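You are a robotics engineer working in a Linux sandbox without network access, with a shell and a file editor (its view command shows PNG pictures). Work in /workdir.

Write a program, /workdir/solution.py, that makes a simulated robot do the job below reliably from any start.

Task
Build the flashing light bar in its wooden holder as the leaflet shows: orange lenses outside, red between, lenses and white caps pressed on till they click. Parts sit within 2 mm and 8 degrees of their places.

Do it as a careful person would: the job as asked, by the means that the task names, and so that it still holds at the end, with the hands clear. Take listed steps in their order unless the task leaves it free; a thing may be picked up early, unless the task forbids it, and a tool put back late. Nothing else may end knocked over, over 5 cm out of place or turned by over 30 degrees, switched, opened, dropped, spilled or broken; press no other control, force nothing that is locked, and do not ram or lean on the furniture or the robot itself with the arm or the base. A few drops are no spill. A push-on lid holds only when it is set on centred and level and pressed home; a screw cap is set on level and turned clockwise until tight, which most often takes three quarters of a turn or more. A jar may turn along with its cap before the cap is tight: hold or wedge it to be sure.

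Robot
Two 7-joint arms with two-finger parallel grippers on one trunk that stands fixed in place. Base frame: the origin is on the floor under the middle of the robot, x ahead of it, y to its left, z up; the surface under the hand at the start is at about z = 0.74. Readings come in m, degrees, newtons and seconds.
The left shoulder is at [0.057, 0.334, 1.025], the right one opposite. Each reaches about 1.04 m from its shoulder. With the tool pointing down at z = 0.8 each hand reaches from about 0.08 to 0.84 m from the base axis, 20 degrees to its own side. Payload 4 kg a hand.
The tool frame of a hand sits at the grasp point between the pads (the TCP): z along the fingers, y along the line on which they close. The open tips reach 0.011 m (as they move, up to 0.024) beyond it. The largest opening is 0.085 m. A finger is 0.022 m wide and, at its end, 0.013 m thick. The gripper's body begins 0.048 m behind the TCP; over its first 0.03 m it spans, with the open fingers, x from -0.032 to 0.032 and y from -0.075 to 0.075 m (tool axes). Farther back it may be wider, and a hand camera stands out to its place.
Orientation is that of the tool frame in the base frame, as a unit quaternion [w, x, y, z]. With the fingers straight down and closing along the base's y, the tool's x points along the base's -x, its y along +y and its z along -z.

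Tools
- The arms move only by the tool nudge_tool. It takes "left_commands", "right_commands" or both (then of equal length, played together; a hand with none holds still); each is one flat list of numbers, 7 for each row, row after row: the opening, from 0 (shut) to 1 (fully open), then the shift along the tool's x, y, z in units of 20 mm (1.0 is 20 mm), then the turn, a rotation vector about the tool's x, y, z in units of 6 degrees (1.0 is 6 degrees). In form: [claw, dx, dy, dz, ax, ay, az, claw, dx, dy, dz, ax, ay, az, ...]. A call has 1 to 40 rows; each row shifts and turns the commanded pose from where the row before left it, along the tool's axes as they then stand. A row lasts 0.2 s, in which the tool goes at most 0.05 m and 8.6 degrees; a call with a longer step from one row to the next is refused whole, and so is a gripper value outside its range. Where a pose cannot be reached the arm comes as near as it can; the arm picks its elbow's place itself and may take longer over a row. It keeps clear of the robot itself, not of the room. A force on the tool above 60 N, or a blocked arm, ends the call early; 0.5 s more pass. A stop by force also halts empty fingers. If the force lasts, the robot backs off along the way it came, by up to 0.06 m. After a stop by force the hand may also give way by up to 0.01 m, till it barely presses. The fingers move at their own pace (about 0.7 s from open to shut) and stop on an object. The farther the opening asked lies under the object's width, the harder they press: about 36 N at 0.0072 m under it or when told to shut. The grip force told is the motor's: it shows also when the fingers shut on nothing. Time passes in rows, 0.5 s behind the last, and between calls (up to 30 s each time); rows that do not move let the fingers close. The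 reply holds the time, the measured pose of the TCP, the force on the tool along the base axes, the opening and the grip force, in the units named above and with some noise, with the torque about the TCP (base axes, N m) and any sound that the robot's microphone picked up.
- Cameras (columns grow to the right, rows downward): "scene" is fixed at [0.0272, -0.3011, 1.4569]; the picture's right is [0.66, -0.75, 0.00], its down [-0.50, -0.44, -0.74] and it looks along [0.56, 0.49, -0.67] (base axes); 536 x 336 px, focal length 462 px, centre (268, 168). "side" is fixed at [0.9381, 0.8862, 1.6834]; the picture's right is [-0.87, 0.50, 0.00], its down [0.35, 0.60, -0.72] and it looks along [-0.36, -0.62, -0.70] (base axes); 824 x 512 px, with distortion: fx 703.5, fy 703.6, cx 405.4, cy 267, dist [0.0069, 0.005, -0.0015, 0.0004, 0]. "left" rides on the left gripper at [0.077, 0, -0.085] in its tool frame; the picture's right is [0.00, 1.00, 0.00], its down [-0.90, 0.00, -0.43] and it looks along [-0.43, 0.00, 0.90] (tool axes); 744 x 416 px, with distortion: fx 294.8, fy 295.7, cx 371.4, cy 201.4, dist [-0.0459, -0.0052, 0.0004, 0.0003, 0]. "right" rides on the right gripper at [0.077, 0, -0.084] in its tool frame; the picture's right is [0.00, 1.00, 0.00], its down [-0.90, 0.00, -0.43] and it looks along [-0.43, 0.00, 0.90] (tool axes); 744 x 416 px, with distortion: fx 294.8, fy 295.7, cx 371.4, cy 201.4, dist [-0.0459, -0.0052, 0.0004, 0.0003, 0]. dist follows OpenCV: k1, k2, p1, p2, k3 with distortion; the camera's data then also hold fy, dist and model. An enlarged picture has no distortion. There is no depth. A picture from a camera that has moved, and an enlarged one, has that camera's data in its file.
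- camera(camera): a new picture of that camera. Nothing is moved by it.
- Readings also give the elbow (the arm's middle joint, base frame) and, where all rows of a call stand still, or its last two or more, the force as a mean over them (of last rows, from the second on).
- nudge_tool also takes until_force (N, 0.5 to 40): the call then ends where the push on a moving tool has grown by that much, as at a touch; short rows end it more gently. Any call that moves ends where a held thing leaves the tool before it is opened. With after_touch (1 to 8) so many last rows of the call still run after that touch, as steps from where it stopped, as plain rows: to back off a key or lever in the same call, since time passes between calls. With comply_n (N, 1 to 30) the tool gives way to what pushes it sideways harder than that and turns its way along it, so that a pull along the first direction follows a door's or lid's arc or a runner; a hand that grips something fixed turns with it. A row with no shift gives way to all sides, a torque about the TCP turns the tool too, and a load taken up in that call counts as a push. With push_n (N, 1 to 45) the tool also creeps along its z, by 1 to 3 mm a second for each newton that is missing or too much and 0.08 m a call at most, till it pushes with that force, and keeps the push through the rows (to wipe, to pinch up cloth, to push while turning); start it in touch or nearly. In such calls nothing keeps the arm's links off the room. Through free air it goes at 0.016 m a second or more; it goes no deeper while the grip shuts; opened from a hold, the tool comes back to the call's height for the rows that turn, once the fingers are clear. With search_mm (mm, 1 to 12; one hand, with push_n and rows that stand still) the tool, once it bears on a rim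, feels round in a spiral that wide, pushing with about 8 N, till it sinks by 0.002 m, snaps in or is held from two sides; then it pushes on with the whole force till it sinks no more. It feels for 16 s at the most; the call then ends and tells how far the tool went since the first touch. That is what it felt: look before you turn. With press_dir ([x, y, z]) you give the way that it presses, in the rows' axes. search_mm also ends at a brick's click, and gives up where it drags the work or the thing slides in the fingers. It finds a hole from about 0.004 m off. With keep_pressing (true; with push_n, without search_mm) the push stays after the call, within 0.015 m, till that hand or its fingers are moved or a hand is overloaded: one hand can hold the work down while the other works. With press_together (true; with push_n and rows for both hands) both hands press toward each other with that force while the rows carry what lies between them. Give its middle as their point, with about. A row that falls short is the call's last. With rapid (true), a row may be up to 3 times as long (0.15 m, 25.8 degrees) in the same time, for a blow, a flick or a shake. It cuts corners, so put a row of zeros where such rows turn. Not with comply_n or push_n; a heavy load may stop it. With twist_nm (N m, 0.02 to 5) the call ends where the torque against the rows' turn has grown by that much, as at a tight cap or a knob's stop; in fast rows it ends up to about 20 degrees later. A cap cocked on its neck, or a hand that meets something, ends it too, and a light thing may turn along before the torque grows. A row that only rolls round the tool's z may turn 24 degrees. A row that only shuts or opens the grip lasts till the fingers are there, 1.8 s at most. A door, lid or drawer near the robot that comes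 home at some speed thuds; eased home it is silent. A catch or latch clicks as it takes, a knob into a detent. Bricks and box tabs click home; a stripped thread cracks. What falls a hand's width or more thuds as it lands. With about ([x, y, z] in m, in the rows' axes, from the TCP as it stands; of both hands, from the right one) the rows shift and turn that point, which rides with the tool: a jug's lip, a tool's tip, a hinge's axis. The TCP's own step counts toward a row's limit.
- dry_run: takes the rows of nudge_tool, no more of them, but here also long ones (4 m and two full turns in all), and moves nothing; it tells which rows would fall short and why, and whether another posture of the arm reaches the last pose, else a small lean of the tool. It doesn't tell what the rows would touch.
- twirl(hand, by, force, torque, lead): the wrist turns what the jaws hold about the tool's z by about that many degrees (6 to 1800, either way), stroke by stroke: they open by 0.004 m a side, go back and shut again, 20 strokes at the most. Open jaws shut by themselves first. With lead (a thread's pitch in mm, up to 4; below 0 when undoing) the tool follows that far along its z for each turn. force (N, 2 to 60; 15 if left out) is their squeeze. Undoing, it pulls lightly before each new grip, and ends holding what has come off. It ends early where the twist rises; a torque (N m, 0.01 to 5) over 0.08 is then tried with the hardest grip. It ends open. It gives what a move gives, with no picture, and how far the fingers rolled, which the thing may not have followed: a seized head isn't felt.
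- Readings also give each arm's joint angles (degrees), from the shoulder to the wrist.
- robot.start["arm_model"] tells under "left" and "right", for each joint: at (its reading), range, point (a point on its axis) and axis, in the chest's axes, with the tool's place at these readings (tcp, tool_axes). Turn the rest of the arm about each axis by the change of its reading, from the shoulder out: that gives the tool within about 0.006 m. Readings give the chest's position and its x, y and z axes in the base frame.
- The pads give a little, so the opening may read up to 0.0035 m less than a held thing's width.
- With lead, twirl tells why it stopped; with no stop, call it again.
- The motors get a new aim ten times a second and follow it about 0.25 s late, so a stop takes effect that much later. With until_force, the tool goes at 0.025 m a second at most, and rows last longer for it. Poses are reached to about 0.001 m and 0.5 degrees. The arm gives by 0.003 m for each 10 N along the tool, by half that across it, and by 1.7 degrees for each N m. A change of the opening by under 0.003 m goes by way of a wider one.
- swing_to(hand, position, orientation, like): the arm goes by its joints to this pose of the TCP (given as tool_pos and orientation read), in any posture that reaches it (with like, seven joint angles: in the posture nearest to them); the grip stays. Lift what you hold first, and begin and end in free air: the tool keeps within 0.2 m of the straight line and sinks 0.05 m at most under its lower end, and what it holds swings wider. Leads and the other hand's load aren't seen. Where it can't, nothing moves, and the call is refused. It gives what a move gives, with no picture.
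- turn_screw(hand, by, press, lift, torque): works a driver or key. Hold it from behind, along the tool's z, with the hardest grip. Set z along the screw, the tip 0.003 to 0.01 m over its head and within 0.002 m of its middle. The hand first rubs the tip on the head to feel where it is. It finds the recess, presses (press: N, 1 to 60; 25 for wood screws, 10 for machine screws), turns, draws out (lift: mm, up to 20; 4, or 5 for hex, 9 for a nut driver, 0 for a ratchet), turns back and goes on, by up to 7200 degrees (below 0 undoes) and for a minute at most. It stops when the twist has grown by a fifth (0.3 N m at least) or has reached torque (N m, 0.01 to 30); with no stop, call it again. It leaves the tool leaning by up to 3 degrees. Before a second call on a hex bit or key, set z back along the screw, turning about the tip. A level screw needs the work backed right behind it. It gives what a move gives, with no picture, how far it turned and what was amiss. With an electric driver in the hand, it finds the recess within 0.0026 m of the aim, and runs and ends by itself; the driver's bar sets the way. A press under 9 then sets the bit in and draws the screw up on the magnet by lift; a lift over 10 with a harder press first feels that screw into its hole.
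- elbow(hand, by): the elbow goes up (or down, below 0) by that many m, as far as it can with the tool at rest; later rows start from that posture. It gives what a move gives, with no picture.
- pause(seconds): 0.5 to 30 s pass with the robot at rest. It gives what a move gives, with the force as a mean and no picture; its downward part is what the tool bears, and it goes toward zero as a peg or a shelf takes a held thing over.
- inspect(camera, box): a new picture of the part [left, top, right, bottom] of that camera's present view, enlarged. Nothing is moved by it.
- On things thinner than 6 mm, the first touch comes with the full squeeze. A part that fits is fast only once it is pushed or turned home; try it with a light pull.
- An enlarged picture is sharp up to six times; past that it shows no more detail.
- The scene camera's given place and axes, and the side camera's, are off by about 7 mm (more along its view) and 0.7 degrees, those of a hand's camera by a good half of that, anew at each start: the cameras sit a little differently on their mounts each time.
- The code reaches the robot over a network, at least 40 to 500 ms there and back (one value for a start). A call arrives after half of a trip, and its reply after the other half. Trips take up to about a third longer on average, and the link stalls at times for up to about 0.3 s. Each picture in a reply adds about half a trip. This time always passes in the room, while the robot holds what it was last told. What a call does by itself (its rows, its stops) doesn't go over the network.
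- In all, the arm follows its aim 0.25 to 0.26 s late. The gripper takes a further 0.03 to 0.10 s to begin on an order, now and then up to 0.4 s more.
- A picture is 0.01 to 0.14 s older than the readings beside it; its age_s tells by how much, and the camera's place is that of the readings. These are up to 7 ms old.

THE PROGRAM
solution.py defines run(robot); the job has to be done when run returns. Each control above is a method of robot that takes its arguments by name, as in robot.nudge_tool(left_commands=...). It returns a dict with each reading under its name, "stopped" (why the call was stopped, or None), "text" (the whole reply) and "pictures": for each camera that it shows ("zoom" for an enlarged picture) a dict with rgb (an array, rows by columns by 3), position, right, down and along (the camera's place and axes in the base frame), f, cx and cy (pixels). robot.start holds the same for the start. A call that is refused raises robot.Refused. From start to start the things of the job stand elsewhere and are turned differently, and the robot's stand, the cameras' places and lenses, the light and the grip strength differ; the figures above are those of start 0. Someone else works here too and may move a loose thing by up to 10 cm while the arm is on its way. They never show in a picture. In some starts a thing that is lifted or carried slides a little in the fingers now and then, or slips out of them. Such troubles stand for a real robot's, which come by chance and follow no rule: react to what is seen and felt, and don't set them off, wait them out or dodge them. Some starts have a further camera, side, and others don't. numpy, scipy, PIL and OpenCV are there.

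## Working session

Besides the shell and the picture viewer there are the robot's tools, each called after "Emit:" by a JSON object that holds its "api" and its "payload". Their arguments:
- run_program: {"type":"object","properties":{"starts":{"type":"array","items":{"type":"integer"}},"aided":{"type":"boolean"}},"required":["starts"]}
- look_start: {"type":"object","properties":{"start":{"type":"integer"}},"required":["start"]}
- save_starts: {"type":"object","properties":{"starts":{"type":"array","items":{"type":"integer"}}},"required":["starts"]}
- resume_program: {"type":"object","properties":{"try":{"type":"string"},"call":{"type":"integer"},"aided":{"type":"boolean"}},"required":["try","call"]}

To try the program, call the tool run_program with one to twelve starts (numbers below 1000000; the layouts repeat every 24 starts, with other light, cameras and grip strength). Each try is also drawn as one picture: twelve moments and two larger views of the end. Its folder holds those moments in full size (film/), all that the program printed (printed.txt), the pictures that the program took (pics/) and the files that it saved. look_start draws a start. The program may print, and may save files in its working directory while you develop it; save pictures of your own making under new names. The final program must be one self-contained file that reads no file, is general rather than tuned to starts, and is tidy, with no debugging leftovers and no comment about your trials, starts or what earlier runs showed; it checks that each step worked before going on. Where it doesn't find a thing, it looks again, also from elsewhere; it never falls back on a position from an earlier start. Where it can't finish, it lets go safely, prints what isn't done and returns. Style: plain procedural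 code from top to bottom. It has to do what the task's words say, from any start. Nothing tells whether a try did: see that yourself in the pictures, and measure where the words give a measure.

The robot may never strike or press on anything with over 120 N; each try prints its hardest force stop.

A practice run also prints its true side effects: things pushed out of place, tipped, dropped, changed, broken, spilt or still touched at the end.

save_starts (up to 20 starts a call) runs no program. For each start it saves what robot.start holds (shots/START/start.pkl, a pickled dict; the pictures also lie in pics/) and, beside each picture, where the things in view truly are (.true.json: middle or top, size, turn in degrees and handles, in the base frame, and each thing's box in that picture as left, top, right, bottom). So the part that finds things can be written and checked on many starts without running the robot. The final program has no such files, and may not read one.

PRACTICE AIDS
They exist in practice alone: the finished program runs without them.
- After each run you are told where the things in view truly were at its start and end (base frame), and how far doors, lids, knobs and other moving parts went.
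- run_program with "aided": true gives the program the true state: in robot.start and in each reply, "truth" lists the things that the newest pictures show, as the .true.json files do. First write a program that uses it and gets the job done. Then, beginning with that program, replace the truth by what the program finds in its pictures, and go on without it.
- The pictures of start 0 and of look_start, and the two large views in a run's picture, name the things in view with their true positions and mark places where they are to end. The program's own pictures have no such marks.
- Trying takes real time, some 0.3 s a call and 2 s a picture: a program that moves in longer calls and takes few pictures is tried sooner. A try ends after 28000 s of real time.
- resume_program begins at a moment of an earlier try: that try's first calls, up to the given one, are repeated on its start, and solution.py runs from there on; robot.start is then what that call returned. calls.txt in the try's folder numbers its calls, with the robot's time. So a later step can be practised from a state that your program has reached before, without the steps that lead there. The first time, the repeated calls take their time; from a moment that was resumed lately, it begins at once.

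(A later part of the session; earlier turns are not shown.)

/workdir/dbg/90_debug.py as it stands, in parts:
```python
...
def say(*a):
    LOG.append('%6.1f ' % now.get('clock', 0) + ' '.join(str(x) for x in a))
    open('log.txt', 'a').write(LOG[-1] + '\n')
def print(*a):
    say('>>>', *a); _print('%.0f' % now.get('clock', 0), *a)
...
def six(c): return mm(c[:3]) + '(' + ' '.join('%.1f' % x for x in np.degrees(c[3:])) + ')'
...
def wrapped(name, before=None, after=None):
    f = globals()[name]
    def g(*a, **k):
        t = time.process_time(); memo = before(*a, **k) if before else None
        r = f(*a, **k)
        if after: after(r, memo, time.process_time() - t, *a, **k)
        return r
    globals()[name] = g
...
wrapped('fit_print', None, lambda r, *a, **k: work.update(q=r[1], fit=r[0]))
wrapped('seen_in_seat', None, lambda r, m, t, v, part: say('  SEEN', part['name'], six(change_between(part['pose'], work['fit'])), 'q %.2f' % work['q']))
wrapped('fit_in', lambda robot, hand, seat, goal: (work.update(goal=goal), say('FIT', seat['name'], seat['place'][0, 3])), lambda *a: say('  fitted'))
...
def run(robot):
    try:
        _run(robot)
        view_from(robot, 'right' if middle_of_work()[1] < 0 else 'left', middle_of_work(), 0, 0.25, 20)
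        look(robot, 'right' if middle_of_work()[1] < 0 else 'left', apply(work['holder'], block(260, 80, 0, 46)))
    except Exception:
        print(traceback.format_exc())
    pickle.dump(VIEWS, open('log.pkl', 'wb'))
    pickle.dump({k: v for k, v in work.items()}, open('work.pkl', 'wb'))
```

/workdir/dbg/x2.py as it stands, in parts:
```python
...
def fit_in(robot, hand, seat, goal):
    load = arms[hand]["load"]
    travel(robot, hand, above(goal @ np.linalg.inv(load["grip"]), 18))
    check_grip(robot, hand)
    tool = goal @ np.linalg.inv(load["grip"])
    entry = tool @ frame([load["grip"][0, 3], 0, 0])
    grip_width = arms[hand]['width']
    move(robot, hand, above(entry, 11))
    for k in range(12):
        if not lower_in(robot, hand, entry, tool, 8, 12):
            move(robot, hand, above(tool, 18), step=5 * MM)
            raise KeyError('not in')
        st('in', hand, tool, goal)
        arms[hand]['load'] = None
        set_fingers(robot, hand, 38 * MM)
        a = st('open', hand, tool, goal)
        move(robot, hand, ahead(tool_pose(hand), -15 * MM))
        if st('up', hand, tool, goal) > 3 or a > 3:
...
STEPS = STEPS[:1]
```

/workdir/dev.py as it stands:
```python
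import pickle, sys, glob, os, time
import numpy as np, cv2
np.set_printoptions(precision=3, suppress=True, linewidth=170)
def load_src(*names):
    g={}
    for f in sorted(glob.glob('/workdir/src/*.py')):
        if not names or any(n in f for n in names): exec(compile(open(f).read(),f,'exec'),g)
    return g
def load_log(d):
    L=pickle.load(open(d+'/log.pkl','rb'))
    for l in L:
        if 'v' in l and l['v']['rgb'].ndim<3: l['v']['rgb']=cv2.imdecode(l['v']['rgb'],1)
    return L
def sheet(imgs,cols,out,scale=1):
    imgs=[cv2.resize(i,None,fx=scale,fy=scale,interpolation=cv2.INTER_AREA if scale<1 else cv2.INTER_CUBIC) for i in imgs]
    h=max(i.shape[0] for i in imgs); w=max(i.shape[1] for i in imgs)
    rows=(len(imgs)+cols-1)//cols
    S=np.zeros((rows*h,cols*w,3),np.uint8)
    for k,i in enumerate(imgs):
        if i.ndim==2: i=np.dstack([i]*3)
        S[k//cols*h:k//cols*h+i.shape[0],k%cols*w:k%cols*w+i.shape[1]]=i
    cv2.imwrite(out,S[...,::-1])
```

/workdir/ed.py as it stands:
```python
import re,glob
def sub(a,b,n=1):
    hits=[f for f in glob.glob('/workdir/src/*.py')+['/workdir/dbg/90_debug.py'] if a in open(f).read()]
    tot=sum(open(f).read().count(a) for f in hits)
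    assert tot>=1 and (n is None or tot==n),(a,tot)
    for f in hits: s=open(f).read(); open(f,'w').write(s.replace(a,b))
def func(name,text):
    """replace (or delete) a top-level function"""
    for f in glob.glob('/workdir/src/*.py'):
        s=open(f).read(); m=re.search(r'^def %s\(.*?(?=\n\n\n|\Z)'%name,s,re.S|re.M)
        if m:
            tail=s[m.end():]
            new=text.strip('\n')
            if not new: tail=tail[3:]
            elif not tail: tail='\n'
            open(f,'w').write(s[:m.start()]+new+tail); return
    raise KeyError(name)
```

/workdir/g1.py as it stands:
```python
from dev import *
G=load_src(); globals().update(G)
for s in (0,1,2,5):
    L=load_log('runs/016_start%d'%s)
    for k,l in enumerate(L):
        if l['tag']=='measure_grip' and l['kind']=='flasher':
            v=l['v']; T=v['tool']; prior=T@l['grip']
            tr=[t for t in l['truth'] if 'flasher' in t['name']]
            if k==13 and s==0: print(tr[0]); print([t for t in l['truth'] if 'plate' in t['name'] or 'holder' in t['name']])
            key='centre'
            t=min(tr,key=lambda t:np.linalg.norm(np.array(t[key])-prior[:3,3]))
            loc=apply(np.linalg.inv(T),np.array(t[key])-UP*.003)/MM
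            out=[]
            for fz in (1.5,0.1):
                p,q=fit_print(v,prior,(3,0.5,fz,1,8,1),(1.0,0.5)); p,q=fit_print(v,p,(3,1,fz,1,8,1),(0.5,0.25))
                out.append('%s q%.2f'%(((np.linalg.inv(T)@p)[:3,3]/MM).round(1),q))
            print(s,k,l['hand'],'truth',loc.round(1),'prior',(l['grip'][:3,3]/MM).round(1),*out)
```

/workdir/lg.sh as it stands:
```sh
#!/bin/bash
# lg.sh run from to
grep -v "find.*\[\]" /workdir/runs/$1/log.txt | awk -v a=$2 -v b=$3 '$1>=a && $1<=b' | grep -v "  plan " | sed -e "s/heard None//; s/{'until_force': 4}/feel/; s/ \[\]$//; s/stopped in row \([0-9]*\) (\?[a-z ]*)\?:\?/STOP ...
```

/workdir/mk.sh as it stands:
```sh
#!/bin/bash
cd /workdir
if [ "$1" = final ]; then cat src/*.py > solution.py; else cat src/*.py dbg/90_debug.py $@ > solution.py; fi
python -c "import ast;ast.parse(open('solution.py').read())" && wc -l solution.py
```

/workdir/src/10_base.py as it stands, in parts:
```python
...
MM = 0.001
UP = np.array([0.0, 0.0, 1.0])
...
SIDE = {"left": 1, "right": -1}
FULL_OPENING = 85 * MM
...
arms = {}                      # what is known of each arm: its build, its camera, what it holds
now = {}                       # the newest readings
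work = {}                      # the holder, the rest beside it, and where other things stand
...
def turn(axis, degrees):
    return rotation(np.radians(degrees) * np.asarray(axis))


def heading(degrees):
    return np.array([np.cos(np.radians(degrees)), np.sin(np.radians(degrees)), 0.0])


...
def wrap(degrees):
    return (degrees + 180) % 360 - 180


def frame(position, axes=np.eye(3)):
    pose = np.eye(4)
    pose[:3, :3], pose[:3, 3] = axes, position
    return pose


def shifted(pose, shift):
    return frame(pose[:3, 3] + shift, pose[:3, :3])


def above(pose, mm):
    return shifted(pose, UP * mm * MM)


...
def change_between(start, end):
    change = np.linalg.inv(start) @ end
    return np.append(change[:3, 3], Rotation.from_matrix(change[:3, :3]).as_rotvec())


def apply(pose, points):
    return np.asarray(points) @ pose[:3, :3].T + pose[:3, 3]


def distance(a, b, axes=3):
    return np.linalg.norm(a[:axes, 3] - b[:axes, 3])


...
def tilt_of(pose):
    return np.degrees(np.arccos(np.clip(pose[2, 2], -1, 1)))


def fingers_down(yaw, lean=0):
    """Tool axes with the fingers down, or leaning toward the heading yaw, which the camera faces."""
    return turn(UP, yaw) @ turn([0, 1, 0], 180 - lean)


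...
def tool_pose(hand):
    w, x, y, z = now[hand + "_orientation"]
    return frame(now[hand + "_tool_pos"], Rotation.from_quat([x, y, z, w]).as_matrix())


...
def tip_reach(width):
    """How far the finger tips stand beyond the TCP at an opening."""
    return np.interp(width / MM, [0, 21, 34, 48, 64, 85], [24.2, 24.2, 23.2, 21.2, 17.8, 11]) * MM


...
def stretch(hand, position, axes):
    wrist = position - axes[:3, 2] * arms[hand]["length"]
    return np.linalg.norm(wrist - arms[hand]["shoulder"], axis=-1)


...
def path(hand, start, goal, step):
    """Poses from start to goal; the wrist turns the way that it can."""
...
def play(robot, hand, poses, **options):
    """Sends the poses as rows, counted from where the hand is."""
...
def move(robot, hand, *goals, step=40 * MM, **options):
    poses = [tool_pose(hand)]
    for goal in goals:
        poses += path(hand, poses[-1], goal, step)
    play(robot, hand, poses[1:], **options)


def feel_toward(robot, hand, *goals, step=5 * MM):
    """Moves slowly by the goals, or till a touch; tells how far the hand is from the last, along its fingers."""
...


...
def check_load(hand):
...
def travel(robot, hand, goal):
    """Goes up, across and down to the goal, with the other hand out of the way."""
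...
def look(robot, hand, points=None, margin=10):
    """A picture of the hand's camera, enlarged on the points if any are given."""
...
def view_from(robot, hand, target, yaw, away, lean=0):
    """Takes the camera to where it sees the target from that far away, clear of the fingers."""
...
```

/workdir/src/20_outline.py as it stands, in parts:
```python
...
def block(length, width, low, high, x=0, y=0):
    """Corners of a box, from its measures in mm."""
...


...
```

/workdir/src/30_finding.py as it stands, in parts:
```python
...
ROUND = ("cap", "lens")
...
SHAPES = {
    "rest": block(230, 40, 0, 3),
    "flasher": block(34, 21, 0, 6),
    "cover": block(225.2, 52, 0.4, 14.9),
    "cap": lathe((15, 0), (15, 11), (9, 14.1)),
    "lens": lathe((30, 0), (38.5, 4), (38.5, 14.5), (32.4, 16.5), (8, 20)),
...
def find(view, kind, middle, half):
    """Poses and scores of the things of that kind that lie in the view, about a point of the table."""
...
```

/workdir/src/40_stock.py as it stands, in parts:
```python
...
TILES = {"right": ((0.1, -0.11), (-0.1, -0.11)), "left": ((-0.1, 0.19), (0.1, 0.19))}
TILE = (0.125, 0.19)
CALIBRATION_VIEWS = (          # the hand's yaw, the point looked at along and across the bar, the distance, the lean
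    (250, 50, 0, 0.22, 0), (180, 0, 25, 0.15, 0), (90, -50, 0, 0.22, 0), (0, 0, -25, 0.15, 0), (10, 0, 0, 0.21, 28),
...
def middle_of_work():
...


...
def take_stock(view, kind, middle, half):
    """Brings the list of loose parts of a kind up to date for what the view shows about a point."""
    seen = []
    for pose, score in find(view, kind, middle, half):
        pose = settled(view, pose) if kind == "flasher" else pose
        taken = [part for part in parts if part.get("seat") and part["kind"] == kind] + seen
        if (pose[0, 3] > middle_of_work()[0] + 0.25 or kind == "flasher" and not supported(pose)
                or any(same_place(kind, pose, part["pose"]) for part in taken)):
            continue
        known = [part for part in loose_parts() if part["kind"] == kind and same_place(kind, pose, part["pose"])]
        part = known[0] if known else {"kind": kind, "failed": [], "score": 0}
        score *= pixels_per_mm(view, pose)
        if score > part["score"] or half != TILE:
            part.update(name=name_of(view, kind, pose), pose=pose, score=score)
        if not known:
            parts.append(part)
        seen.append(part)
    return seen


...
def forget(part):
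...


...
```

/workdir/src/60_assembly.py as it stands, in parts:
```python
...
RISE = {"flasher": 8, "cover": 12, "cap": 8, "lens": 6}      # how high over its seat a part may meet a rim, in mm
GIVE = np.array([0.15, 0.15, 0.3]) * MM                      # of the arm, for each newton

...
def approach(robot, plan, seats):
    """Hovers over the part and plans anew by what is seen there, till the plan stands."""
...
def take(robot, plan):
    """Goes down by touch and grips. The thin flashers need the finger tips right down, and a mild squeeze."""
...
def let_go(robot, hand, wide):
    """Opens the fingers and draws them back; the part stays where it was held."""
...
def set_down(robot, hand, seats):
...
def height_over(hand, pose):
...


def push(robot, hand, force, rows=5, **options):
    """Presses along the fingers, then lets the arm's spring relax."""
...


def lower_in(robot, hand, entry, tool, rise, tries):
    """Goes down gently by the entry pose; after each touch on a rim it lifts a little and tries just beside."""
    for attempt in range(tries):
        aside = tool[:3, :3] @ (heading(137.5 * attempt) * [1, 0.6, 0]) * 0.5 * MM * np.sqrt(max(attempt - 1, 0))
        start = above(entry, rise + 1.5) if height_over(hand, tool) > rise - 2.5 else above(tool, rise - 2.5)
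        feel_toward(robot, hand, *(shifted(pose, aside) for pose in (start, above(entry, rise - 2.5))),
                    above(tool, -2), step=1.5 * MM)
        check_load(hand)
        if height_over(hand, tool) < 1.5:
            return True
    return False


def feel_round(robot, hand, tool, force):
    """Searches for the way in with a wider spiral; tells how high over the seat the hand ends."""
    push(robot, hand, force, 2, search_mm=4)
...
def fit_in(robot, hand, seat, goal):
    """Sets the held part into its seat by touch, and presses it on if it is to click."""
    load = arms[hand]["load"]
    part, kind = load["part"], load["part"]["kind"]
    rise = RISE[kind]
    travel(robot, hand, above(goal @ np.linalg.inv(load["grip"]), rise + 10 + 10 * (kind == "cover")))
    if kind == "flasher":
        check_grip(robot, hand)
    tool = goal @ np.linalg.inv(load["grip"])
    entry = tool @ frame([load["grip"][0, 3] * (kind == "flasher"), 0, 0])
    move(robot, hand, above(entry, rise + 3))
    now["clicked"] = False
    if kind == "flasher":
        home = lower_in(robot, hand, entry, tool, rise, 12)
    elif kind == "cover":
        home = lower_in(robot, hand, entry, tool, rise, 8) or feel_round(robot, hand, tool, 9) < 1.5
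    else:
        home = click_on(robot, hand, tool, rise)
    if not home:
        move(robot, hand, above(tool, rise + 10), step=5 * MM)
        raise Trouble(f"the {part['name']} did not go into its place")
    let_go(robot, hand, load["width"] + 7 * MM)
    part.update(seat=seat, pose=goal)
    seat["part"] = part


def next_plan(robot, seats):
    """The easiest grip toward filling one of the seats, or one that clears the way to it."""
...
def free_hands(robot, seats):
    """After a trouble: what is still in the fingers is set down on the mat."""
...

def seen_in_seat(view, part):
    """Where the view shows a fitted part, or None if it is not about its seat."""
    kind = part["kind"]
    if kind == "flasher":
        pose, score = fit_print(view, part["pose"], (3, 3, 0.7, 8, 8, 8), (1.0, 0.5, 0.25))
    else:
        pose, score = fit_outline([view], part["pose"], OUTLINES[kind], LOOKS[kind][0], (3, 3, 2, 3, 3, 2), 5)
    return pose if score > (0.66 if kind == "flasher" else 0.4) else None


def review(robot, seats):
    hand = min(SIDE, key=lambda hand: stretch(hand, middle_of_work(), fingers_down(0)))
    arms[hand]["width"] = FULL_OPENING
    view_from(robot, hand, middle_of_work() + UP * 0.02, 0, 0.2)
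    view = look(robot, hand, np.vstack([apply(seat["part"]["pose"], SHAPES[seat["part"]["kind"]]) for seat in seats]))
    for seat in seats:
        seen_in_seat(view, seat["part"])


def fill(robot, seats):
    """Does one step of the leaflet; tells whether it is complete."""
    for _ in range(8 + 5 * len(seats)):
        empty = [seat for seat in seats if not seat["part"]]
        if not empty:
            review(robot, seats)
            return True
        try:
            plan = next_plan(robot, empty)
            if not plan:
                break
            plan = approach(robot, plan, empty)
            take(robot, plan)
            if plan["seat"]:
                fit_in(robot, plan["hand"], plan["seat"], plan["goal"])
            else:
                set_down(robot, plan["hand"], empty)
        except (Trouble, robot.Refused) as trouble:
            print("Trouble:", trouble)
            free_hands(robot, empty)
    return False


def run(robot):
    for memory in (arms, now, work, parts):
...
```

```bash
cd /workdir; cat > g4.py <<'E'
import re,sys,numpy as np
np.set_printoptions(precision=2,suppress=True)
for d in sys.argv[1:]:
    t=open(d+'/log.txt').read()
    print(d,'ups',t.count('X up'),'events',t.count('EVENT'))
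    P=np.array([[float(x) for x in m] for m in re.findall(r'X up \[(\S+) (\S+) (\S+)\]',t)])
    O=np.array([[float(x) for x in m] for m in re.findall(r'X open \[(\S+) (\S+) (\S+)\]',t)])
    print('drift up',(P-O).mean(0),(P-O).std(0),abs(P-O)[:,:2].max(0))
    n=[];c=0
    for l in t.split('\n'):
        if 'part-goal' in l: c+=1
        if 'X in' in l: n.append(c)
        if ' X ' in l or 'in hand' in l: c=0
        if 'in hand' in l: n.append(l.split('in hand')[1][:18])
    print(n)
E
python g4.py runs/020_start[23]; grep -h "calibrate" runs/018*/log.txt runs/020*/log.txt | awk 'NR%2==0' | cut -c1-110; sed -i 's/runs\/016_start%d.%s/runs\/018_start%d'"'"'%s/; s/(0,1,2,5)/(1,2,3)/; s/measure_grip/check_grip/' g1.py; python g1.py
```

```text
runs/020_start2 ups 48 events 0
drift up [ -0.09   0.16 -14.8 ] [0.79 0.74 0.84] [2.3 1.8]
[' [0.9 -0.5 24.0] t', 0, 0, 0, 0, 0, 0, 0, 0, 0, 0, 0, 0, ' [0.4 -0.5 23.6] t', 0, 0, 0, 0, 0, 0, 0, 0, 0, 0, 0, 0, ' [0.8 -0.5 23.8] t', 0, 0, 0, 0, 0, 0, 0, 0, 0, 0, 0, 0, ' [0.5 -0.5 23.6] t', 0, 0, 0, 0, 0, 0, 0, 0, 0, 0, 0, 0]
runs/020_start3 ups 48 events 0
drift up [ -0.04   0.23 -14.63] [0.58 0.72 0.62] [1.3 2. ]
[' [0.1 -0.4 23.2] t', 0, 0, 0, 0, 0, 0, 0, 0, 0, 0, 0, 0, ' [0.6 -0.4 24.3] t', 0, 0, 0, 0, 0, 0, 0, 0, 0, 0, 0, 0, ' [0.1 -0.4 23.7] t', 0, 0, 0, 0, 0, 0, 0, 0, 0, 0, 0, 0, ' [0.4 -0.4 23.2] t', 0, 0, 0, 0, 0, 0, 0, 0, 0, 0, 0, 0]
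  27.2 calibrate [1.3 0.8 0.4](0.0 -0.2 0.2) [675.1 -45.0 739.5] -90.04 score 0.91 t 0.6
  77.1 calibrate [2.1 -2.0 5.8](-0.2 0.1 0.2) [675.0 -45.3 740.1] -90.00 score 0.91 t 0.4
  45.1 calibrate [-1.6 2.1 -2.7](0.4 -0.0 -0.2) [625.0 105.1 739.9] -90.14 score 0.94 t 0.4
  96.9 calibrate [1.4 1.6 -1.8](0.1 0.1 -0.0) [625.1 105.0 740.8] -89.93 score 0.89 t 0.4
  31.6 calibrate [-5.6 2.9 -3.3](-0.1 0.4 -0.2) [625.3 55.2 739.6] -89.54 score 0.84 t 0.5
  88.7 calibrate [0.2 3.0 4.7](-0.0 0.0 -0.0) [625.1 55.0 740.6] -90.46 score 0.92 t 0.4
  44.7 calibrate [-1.2 1.3 -2.7](0.1 -0.1 -0.3) [625.1 105.1 740.1] -90.02 score 0.92 t 0.5
  98.9 calibrate [2.4 1.2 -1.5](-0.0 -0.2 0.2) [625.0 105.2 740.7] -90.28 score 0.93 t 0.4
  31.1 calibrate [-4.4 3.9 -3.9](0.1 0.1 0.3) [625.0 54.9 740.2] -90.11 score 0.90 t 0.4
  87.0 calibrate [0.1 3.1 4.7](-0.1 0.1 -0.4) [625.1 54.9 740.9] -90.01 score 0.93 t 0.4
1 15 left truth [-1.  -0.2 24.4] prior [-0.1 -0.  24.4] [-0.7 -0.4 24.8] q0.72 [-0.4 -0.3 24.4] q0.72
1 18 right truth [-0.3 -0.1 24. ] prior [ 0.7  0.  24.3] [ 0.6 -0.  24.1] q0.73 [ 0.4 -0.1 24.3] q0.73
1 21 right truth [ 0.8 -0.  23.8] prior [ 0.7  0.  24.3] [ 0.8 -0.  24.3] q0.73 [ 0.8 -0.  24.3] q0.73
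1 24 right truth [ 0.6  0.  23.4] prior [ 0.1  0.  24.4] [ 0.8 -0.  24. ] q0.74 [ 0.5 -0.  24.4] q0.75
2 15 left truth [ 0.5 -0.2 24.1] prior [ 0.9  0.  23.9] [ 0.9 -0.6 23.1] q0.72 [ 0.4 -0.6 23.9] q0.72
2 17 left truth [ 0.7  0.4 23.9] prior [ 0.3  0.  23.7] [ 0.9 -0.6 23.5] q0.73 [ 0.7 -0.6 23.7] q0.73
2 19 left truth [-0.8  0.  23.3] prior [-0.8  0.  23.8] [-0.6 -0.6 23.3] q0.73 [-1.  -0.7 23.8] q0.73
2 24 left truth [-0.7  0.1 24.2] prior [-1.1 -0.  23.6] [-0.8 -0.7 23.6] q0.72 [-0.8 -0.7 23.6] q0.72
3 15 left truth [ 0.5 -0.4 22.5] prior [ 0.3  0.  24. ] [ 0.6 -0.7 23.3] q0.72 [ 0.1 -0.7 24. ] q0.72
3 17 left truth [ 0.7  0.1 25. ] prior [ 1.4  0.  24. ] [ 1.4 -0.7 24.7] q0.74 [ 1.9 -0.7 24. ] q0.73
3 19 left truth [-0.7 -0.1 23.1] prior [-0.6  0.  24.1] [ 0.3 -0.7 23.3] q0.73 [-0.3 -0.7 24.1] q0.73
3 21 left truth [-1.4 -0.3 25.6] prior [-2.1  0.  25.3] [-0.6 -0.7 24.5] q0.72 [-1.2 -0.7 25.3] q0.73
3 23 left truth [ 0.5 -0.2 23.9] prior [ 0.   0.  23.8] [ 1.2 -0.7 23.6] q0.72 [ 1.  -0.7 23.8] q0.72
3 25 left truth [ 0.2  0.5 23.7] prior [-0.4  0.  23.9] [ 0.9 -0.7 23.4] q0.75 [ 0.5 -0.7 23.9] q0.75
```

```bash
cd /workdir; for s in 1 2; do ./lg.sh 018_start$s 0 2000 150 | awk '/FIT (cap|red|orange)/{p=1} p{print} /fitted|Trouble/{p=0}' | sed 's/^[0-9.]* //; s/ w [0-9.]*\/[0-9]*N//; s/part-goal//; s/([-0-9. ]*)//' | tr '\n' ' ' | sed 's/FIT/\nFIT/g'; done
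```

```text
FIT cap -0.10400000000000001 L {} miss [0.0 0.3 -0.1] F [-0.7, -1.1, 0.9]  L feel miss [0.0 0.4 8.7] F [0.5, -0.4, 0.1] STOP5  [0.4 -0.1 6.7] L {'push_n': 9, 'search_mm': 4} miss [-0.2 -0.6 -6.0] F [-0.4, 0.0, 1.5] heard snap STOP2 it sank and bears again, or is held from tw L {} miss [0.1 0.0 -0.4] F [-0.8, -0.3, 1.5]   [-0.4 0.2 0.7] L {'push_n': 10} miss [0.7 -0.3 0.0] F [-3.6, 1.7, 11.3]  L {} miss [0.4 -0.2 -3.4] F [-1.4, -0.9, 5.0]   [-0.7 -0.5 0.7] L {} miss [0.0 0.0 -0.1] F [-0.1, 0.8, 0.4]  L {} miss [0.5 1.2 -4.5] F [-0.3, 0.6, 0.2]  fitted 
FIT cap 0.10400000000000001 R {} miss [0.5 0.9 -0.0] F [-0.4, 0.5, 0.4]  R feel miss [-0.9 0.1 8.3] F [-0.5, -0.2, 0.9] STOP6  [-0.2 -0.8 6.3] R {'push_n': 9, 'search_mm': 4} miss [0.2 1.5 -6.0] F [0.3, 0.2, 1.2] heard snap STOP2 it sank and bears again, or is held from two s R {} miss [0.2 0.1 -0.4] F [0.2, -1.0, 0.0]   [-1.7 -0.4 0.3] R {'push_n': 10} miss [0.7 0.4 -0.2] F [-3.3, -1.4, 9.9]  R {} miss [0.3 0.2 -2.9] F [-0.5, -1.1, 6.0]   [-2.1 0.2 0.2] R {} miss [-0.1 -0.1 -0.2] F [0.6, -0.6, 0.0]  R {} miss [0.1 1.0 -4.1] F [-1.1, 0.2, -0.3]  fitted 
FIT orange lens 0.07200000000000001 R {} miss [-0.2 -0.5 0.3] F [-1.0, 0.2, 0.2]  R feel miss [1.3 0.5 2.5] F [-0.9, 0.4, -0.1] heard snap STOP5  [-0.5 1.2 0.5] R {'push_n': 10} miss [0.1 0.2 -0.4] F [-3.4, -0.9, 10.2]  R {} miss [0.4 0.2 -3.1] F [-1.3, -0.5, 5.6]   [-0.8 1.4 0.1] R {} miss [-0.1 0.0 0.1] F [0.0, -0.4, 0.5]  R {} miss [-2.4 0.3 -5.4] F [-1.6, -0.7, 1.1]  fitted 
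FIT red lens 0.024 R {} miss [-0.4 -0.6 -0.3] F [0.1, -0.4, 0.3]  R feel miss [0.2 -0.4 2.2] F [-1.1, 0.8, 2.9] heard snap   [0.4 0.2 0.2] R {'push_n': 10} miss [0.1 0.0 0.0] F [-2.4, -0.2, 10.0]  R {} miss [0.4 -0.1 -3.0] F [-0.4, 1.4, 5.3]   [0.5 0.3 0.2] R {} miss [-0.1 -0.1 -0.1] F [0.2, -0.8, 0.4]  R {} miss [-0.7 -1.4 -5.6] F [1.0, -0.5, -0.1]  fitted 
FIT red lens -0.024 R {} miss [1.5 0.4 0.1] F [1.0, 0.1, -0.5]  R feel miss [0.2 0.8 2.8] F [-0.9, -0.4, 2.6] heard snap   [-0.7 0.3 0.8] R {'push_n': 10} miss [0.7 0.5 -0.7] F [-2.9, -1.6, 8.7]  R {} miss [0.5 0.1 -2.6] F [-2.0, -1.2, 6.8]   [-1.3 1.3 0.1] R {} miss [0.0 0.0 -0.1] F [0.0, -0.2, -0.1]  R {} miss [-2.9 -1.0 -5.4] F [0.6, -0.5, -0.2]  fitted 
FIT orange lens -0.07200000000000001 L {} miss [0.1 -0.7 -0.2] F [0.3, 0.3, -0.9]  L feel miss [1.0 1.2 2.9] F [0.1, -0.5, 2.3]   [0.9 -1.1 0.9] L {'push_n': 18} miss [0.4 -0.2 -0.9] F [-5.5, 1.4, 17.2] heard snap  L {} miss [0.5 -0.1 -5.1] F [0.2, 1.2, 10.6]   [0.8 -1.2 0.1] L {} miss [-0.3 0.1 -0.3] F [-0.2, 0.1, -0.6]  L {} miss [-0.4 0.5 -7.8] F [-0.4, 0.3, -0.1]  fitted 
FIT cap -0.10400000000000001 L {} miss [-0.4 -0.0 -1.4] F [0.4, 0.8, -0.6]  L feel miss [0.5 -0.9 8.1] F [-0.7, 0.9, 0.4] STOP5  [-1.1 -0.5 6.1] L {'push_n': 9, 'search_mm': 4} miss [-0.3 0.4 -6.1] F [-0.2, 0.7, -0.1] heard snap STOP2 it sank and bears again, or is held from tw L {} miss [0.2 -0.4 0.0] F [-2.1, 0.4, 0.7]   [-0.9 -0.5 -0.0] L {'push_n': 10} miss [0.0 -0.2 0.1] F [-4.4, 1.8, 9.6]  L {} miss [0.7 -0.3 -2.9] F [-2.7, 0.8, 5.9]   [-1.1 -0.5 0.1] L {} miss [0.0 0.0 0.1] F [0.3, -0.5, -0.3]  L {} miss [-0.8 -1.3 -3.7] F [0.0, 0.0, -0.6]  fitted 
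FIT cap 0.10400000000000001 L {} miss [1.8 -0.3 1.1] F [-0.9, 0.3, 0.6]  L feel miss [-1.0 -0.2 9.0] F [0.6, 1.0, 1.4] STOP5  [-0.3 0.9 7.0] L {'push_n': 9, 'search_mm': 4} miss [0.1 0.8 -6.5] F [1.8, 0.0, 1.1] heard snap STOP2 it sank and bears again, or is held from two s L {} miss [-0.3 0.0 -0.0] F [0.8, 0.3, -1.4]   [0.6 0.8 0.8] L {'push_n': 10} miss [0.4 0.0 -0.3] F [-3.6, 3.1, 11.6]  L {} miss [0.6 -0.5 -3.5] F [-2.3, 1.1, 5.9]   [0.5 0.2 0.5] L {} miss [-0.1 0.0 -0.1] F [-0.3, 0.6, -0.3]  L {} miss [-0.5 1.1 -3.8] F [-0.2, 0.8, -0.5]  fitted 
FIT red lens -0.024 L {} miss [-1.0 -0.3 0.1] F [-0.6, 1.4, 0.3]  L feel miss [-0.4 -0.3 2.6] F [0.1, -0.9, 2.8] heard snap   [-0.3 0.5 0.6] L {'push_n': 10} miss [0.4 0.0 -0.1] F [-2.4, -0.2, 10.5]  L {} miss [0.5 -0.1 -3.0] F [0.2, -0.2, 5.2]   [-0.4 -0.1 0.6] L {} miss [-0.2 0.1 -0.1] F [0.8, 0.1, 0.1]  L {} miss [0.6 0.9 -3.7] F [0.8, 0.7, -0.8]  fitted 
FIT orange lens -0.07200000000000001 L {} miss [0.4 -0.3 -0.6] F [-0.5, -0.3, -0.2]  L feel miss [-0.2 0.3 2.2] F [0.2, 0.4, 1.5] heard snap STOP5  [0.2 0.2 0.2] L {'push_n': 10} miss [0.3 0.0 -0.2] F [-0.7, 0.6, 9.0]  L {} miss [0.1 -0.1 -2.6] F [-0.7, -1.7, 4.3]   [0.2 -0.2 0.1] L {} miss [-0.2 0.1 0.0] F [-0.1, 0.4, 0.8]  L {} miss [-0.2 0.2 -4.6] F [0.2, 0.0, -0.8]  fitted 
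FIT red lens 0.024 R {} miss [0.1 -0.8 -0.8] F [0.2, 0.2, 0.7]  R feel miss [-0.3 -1.0 2.3] F [-0.2, 0.7, 0.3] heard snap STOP5  [0.9 -0.3 0.3] R {'push_n': 10} miss [0.5 0.7 -0.4] F [-2.1, -1.5, 9.2]  R {} miss [0.2 0.1 -2.8] F [0.6, 1.2, 5.4]   [0.3 0.3 -0.1] R {} miss [-0.2 -0.2 0.0] F [0.2, -0.1, 0.7]  R {} miss [-0.4 -0.9 -5.3] F [0.5, 0.1, 0.0]  fitted 
FIT orange lens 0.07200000000000001 R {} miss [-0.4 0.3 0.8] F [-0.3, 0.3, 0.6]  R feel miss [0.1 -1.1 2.4] F [0.4, 0.2, 0.3] heard snap STOP5  [1.2 -0.1 0.4] R {'push_n': 10} miss [0.5 0.3 -0.2] F [-1.4, -1.7, 8.1]  R {} miss [0.1 0.1 -2.4] F [-0.3, -1.1, 7.5]   [1.0 0.4 0.2] R {} miss [-0.2 -0.2 -0.2] F [0.0, 0.6, 0.4]  R {} miss [1.0 0.9 -4.2] F [0.3, -0.9, 0.4]  fitted 
```

```bash
cd /workdir; cat > /tmp/e.py <<'E'
import sys; sys.path.insert(0,'/workdir')
from ed import *
sub('GIVE = np.array([0.15, 0.15, 0.3]) * MM ','GIVE = np.array([0.15, 0.15, 0.5]) * MM ')
sub('''    let_go(robot, hand, load["width"] + 7 * MM)
    part.update(seat=seat, pose=goal)
    seat["part"] = part
''','''    let_go(robot, hand, load["width"] + 17 * MM)
    part.update(seat=seat, pose=goal)
    seat["part"] = part
''')
func('lower_in','''
def lower_in(robot, hand, entry, tool, rise, tries):
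    """Goes down gently by the entry pose; after each touch on a rim it lifts a little and tries just beside."""
    jams = 0
    for attempt in range(tries):
        aside = tool[:3, :3] @ (heading(137.5 * attempt) * [1, 0.6, 0]) * 0.5 * MM * np.sqrt(max(attempt - 1, 0))
        entered = height_over(hand, tool) < rise - 2.5
        way = [above(tool, rise - 2.5)] if entered else [above(entry, rise + 1.5), above(entry, rise - 2.5)]
        feel_toward(robot, hand, *(shifted(pose, aside) for pose in way), above(tool, -2), step=1.5 * MM)
        check_load(hand)
        jams += entered
        if height_over(hand, tool) < 1.5 or jams == 5:
            break
    return height_over(hand, tool) < 1.5
''')
func('seen_in_seat','''
def in_place(seat, pose, mm, degrees):
    error = change_between(work["holder"] @ seat["place"], pose)
    spin = np.degrees(abs(error[5])) if seat["name"] == "flasher" else 0
    return np.linalg.norm(error[:2]) < mm * MM and max(tilt_of(pose), spin) < degrees


def press_down(robot, hand, seat, seen):
    """Presses on a part with shut fingers and wipes it toward its place; tells whether its top is then at the right height."""
    kind, place = seat["part"]["kind"], work["holder"] @ seat["place"]
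    top = max(SHAPES[kind][:, 2].max(), RISE[kind] * MM)
    tool = frame(apply(place, UP * (top + tip_reach(0))), fingers_down(SIDE[hand] * 180))
    aside = (seen[:3, 3] - place[:3, 3]) * [1, 1, 0]
    arms[hand]["width"] = 0
    travel(robot, hand, above(shifted(tool, aside), 20))
    feel_toward(robot, hand, above(shifted(tool, aside), -3), step=2.5 * MM)
    play(robot, hand, [shifted(tool_pose(hand), -aside * share) for share in np.linspace(0, 1.3, 6)], push_n=4)
    push(robot, hand, 18 if kind in ROUND else 6)
    height = height_over(hand, tool)
    move(robot, hand, above(tool, 30), step=10 * MM)
    return -3.5 < height < 1.5
''')
func('review','''
def review(robot, seats):
    """Looks at a finished step, from two sides if need be. What is not seen in place is pressed down, or is missing."""
    hand = min(SIDE, key=lambda hand: stretch(hand, middle_of_work(), fingers_down(0)))
    arms[hand]["width"] = FULL_OPENING
    doubts = [(seat, None) for seat in seats]
    for yaw in (0, 180):
        if doubts:
            view_from(robot, hand, middle_of_work() + UP * 0.02, yaw, 0.2, 14 * (yaw == 0))
            view = look(robot, hand, apply(work["holder"], block(230, 60, 14, 44)))
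            doubts = [(seat, next((pose for pose, _ in find(view, seat["part"]["kind"], seat["part"]["pose"][:3, 3], NEAR)), seen))
                      for seat, seen in doubts]
            doubts = [(seat, seen) for seat, seen in doubts if seen is None or not in_place(seat, seen, 2.2, 4)]
    for seat, seen in doubts:
        part = seat["part"]
        if seen is None and part["kind"] == "flasher" or not press_down(robot, hand, seat, part["pose"] if seen is None else seen):
            print(f"Trouble: the {part['name']} is not in its place")
            forget(part)
            seat["part"], work["lost at"] = None, part["pose"][:3, 3]
    return all(seat["part"] for seat in seats)
''')
sub('''TILE = (0.125, 0.19)
''','''TILE = (0.125, 0.19)           # half the sides of the patch that is searched in a wide view, and of that about a seat
NEAR = (0.008, 0.008)
''')
func('fill','''
def fill(robot, seats):
    """Does one step of the leaflet; tells whether it is complete."""
    for _ in range(8 + 5 * len(seats)):
        empty = [seat for seat in seats if not seat["part"]]
        try:
            if not empty:
                if review(robot, seats):
                    return True
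                continue
            plan = next_plan(robot, empty)
            if not plan:
                break
            plan = approach(robot, plan, empty)
            take(robot, plan)
            if plan["seat"]:
                fit_in(robot, plan["hand"], plan["seat"], plan["goal"])
            else:
                set_down(robot, plan["hand"], empty)
        except (Trouble, robot.Refused) as trouble:
            print("Trouble:", trouble)
            free_hands(robot, empty)
    return False
''')
sub('''wrapped('seen_in_seat', None, lambda r, m, t, v, part: say('  SEEN', part['name'], six(change_between(part['pose'], work['fit'])), 'q %.2f' % work['q']))''',
'''wrapped('in_place', None, lambda r, m, t, seat, pose, *a: say('  SEEN', seat['name'], six(change_between(work['holder'] @ seat['place'], pose)), r))
wrapped('press_down', lambda *a: say('PRESS DOWN'), lambda r, *a: say('pressed', r))
def _verdict():
    T = now.get('truth') or []
    plate = [t for t in T if 'plate' in t['name']]
    if not plate: return 'no truth'
    P = frame(np.array(plate[0]['centre']) - UP * .023, turn(UP, plate[0]['yaw'])); bad = []
    for step, h in zip(STEPS, (17, 22, 37, 34)):
        for name, x, _ in step:
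            goal = apply(P, np.array([x, 0, h]) * MM)
            if not any(all(w in t['name'] for w in name.split()) and np.linalg.norm(t['centre'] - goal) < 2.1 * MM and t['tilt'] < 4 and (name != 'flasher' or abs(wrap(t['yaw'] - plate[0]['yaw'])) < 8) for t in T): bad.append((name, x))
    return bad or 'GOOD'
TRACK = {}
def _note(r, m, t, reply):
    for t in reply.get('truth') or []:
        if any(w in t['name'] for w in ('flasher', 'cover', 'cap', 'lens', 'plate')) and t['tilt'] > 40:
            key = (t['name'], tuple(np.round(t['centre'], 2)))
            if key not in TRACK: TRACK[key] = say('  TRUE tilted', t['name'], t['centre'], t['yaw'], t['tilt'])
wrapped('note', None, _note)''')
sub('''    except Exception:
        print(traceback''','''        print('verdict', _verdict())
    except Exception:
        print(traceback''')
sub('''        if score > part["score"] or half != TILE:
''','''        if known and distance(pose, part["pose"]) > 6 * MM:
            part.update(failed=[], score=0)
        if score > part["score"] or half != TILE:
''')
E
python /tmp/e.py && ./mk.sh; cat > g5.py <<'E'
from dev import *
G=load_src(); globals().update(G)
for d in sorted(glob.glob('runs/018_start*')):
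    L=[l for l in load_log(d) if l['tag'] in('review','run')]
    for l,step in zip(L,STEPS+(STEPS[2]+STEPS[3],)):
        out=[]
        for name,x,z in step:
            P=l['holder']@frame([x*MM,0,z*MM]); f=find(l['v'],name.split()[-1],P[:3,3],NEAR)
            out.append('%s t%.0f q%.2f'%((change_between(P,f[0][0])[:3]/MM).round(1),tilt_of(f[0][0]),f[0][1]) if f else 'none')
        print(d[-1],name,*out)
E
python g5.py
```

```text
1334 solution.py
1 flasher [-0.   0.9 -0.7] t1 q0.84 [ 0.6  0.7 -0.7] t1 q0.84 [ 0.1 -0.6 -0.1] t1 q0.85 [-0.4 -1.1  0.5] t1 q0.82
1 cover [-0.6 -0.1  0.3] t0 q0.95
1 cap [ 0.9 -0.4  0.3] t0 q1.00 [-1.7 -0.1  0.4] t0 q1.00
1 orange lens [-0.9  0.6  1.1] t0 q0.92 [-1.1  0.6  1.3] t0 q0.89 [-1.3  0.8  1.3] t0 q1.00 [-1.5  0.7  1.3] t0 q0.88
1 orange lens [0.3 0.6 0.2] t0 q0.82 [-1.9  0.5  0.5] t0 q1.00 [-1.3  0.4  0.7] t0 q0.72 [-1.5  0.8  0.5] t0 q0.83 [-1.5  0.9  0.6] t0 q0.74 none
2 flasher [ 0.5 -0.7 -0.4] t1 q0.84 [ 1.   0.  -0.6] t2 q0.83 none [ 0.2 -0.2 -0.1] t1 q0.82
2 cover [-0.6 -0.3 -0.1] t0 q0.93
2 cap [ 1.6 -0.2  0.4] t0 q1.00 [-0.6  0.1  0.3] t0 q1.00
2 orange lens [1.3 0.8 1.3] t0 q0.78 [1.4 0.8 1.3] t0 q0.93 [1.2 0.7 1.3] t0 q1.00 [0.9 0.6 1.2] t0 q0.96
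2 orange lens [ 1.7 -0.1  0.5] t0 q1.00 [-0.3  0.7  0.2] t0 q0.79 none none [1.5 0.7 0.6] t0 q0.75 none
3 flasher [ 0.9  1.3 -0.2] t1 q0.84 [ 0.6  0.9 -0.4] t2 q0.83 [4.6 0.8 1.4] t8 q0.82 [ 0.5 -0.   0.8] t1 q0.82
3 cover [-0.5 -0.7  0.4] t0 q0.78
3 cap [2.1 1.2 0.4] t0 q1.00 [-0.  -0.3  0.4] t0 q1.00
3 orange lens [0.4 0.2 1.2] t0 q0.82 [0.4 0.  1.2] t0 q0.88 [ 0.4 -0.1  1.1] t0 q0.91 [ 0.2 -0.2  1.2] t0 q0.86
3 orange lens [1.9 1.2 0.5] t0 q0.91 [-0.1  0.6  0.3] t0 q0.80 none none [0.6 0.3 0.7] t0 q0.76 none
```

```bash
cd /workdir; python -c "
from ed import *
sub('in_place(seat, seen, 2.2, 4)','in_place(seat, seen, 2.7, 4)')"; ./mk.sh
```

```text
1334 solution.py
```

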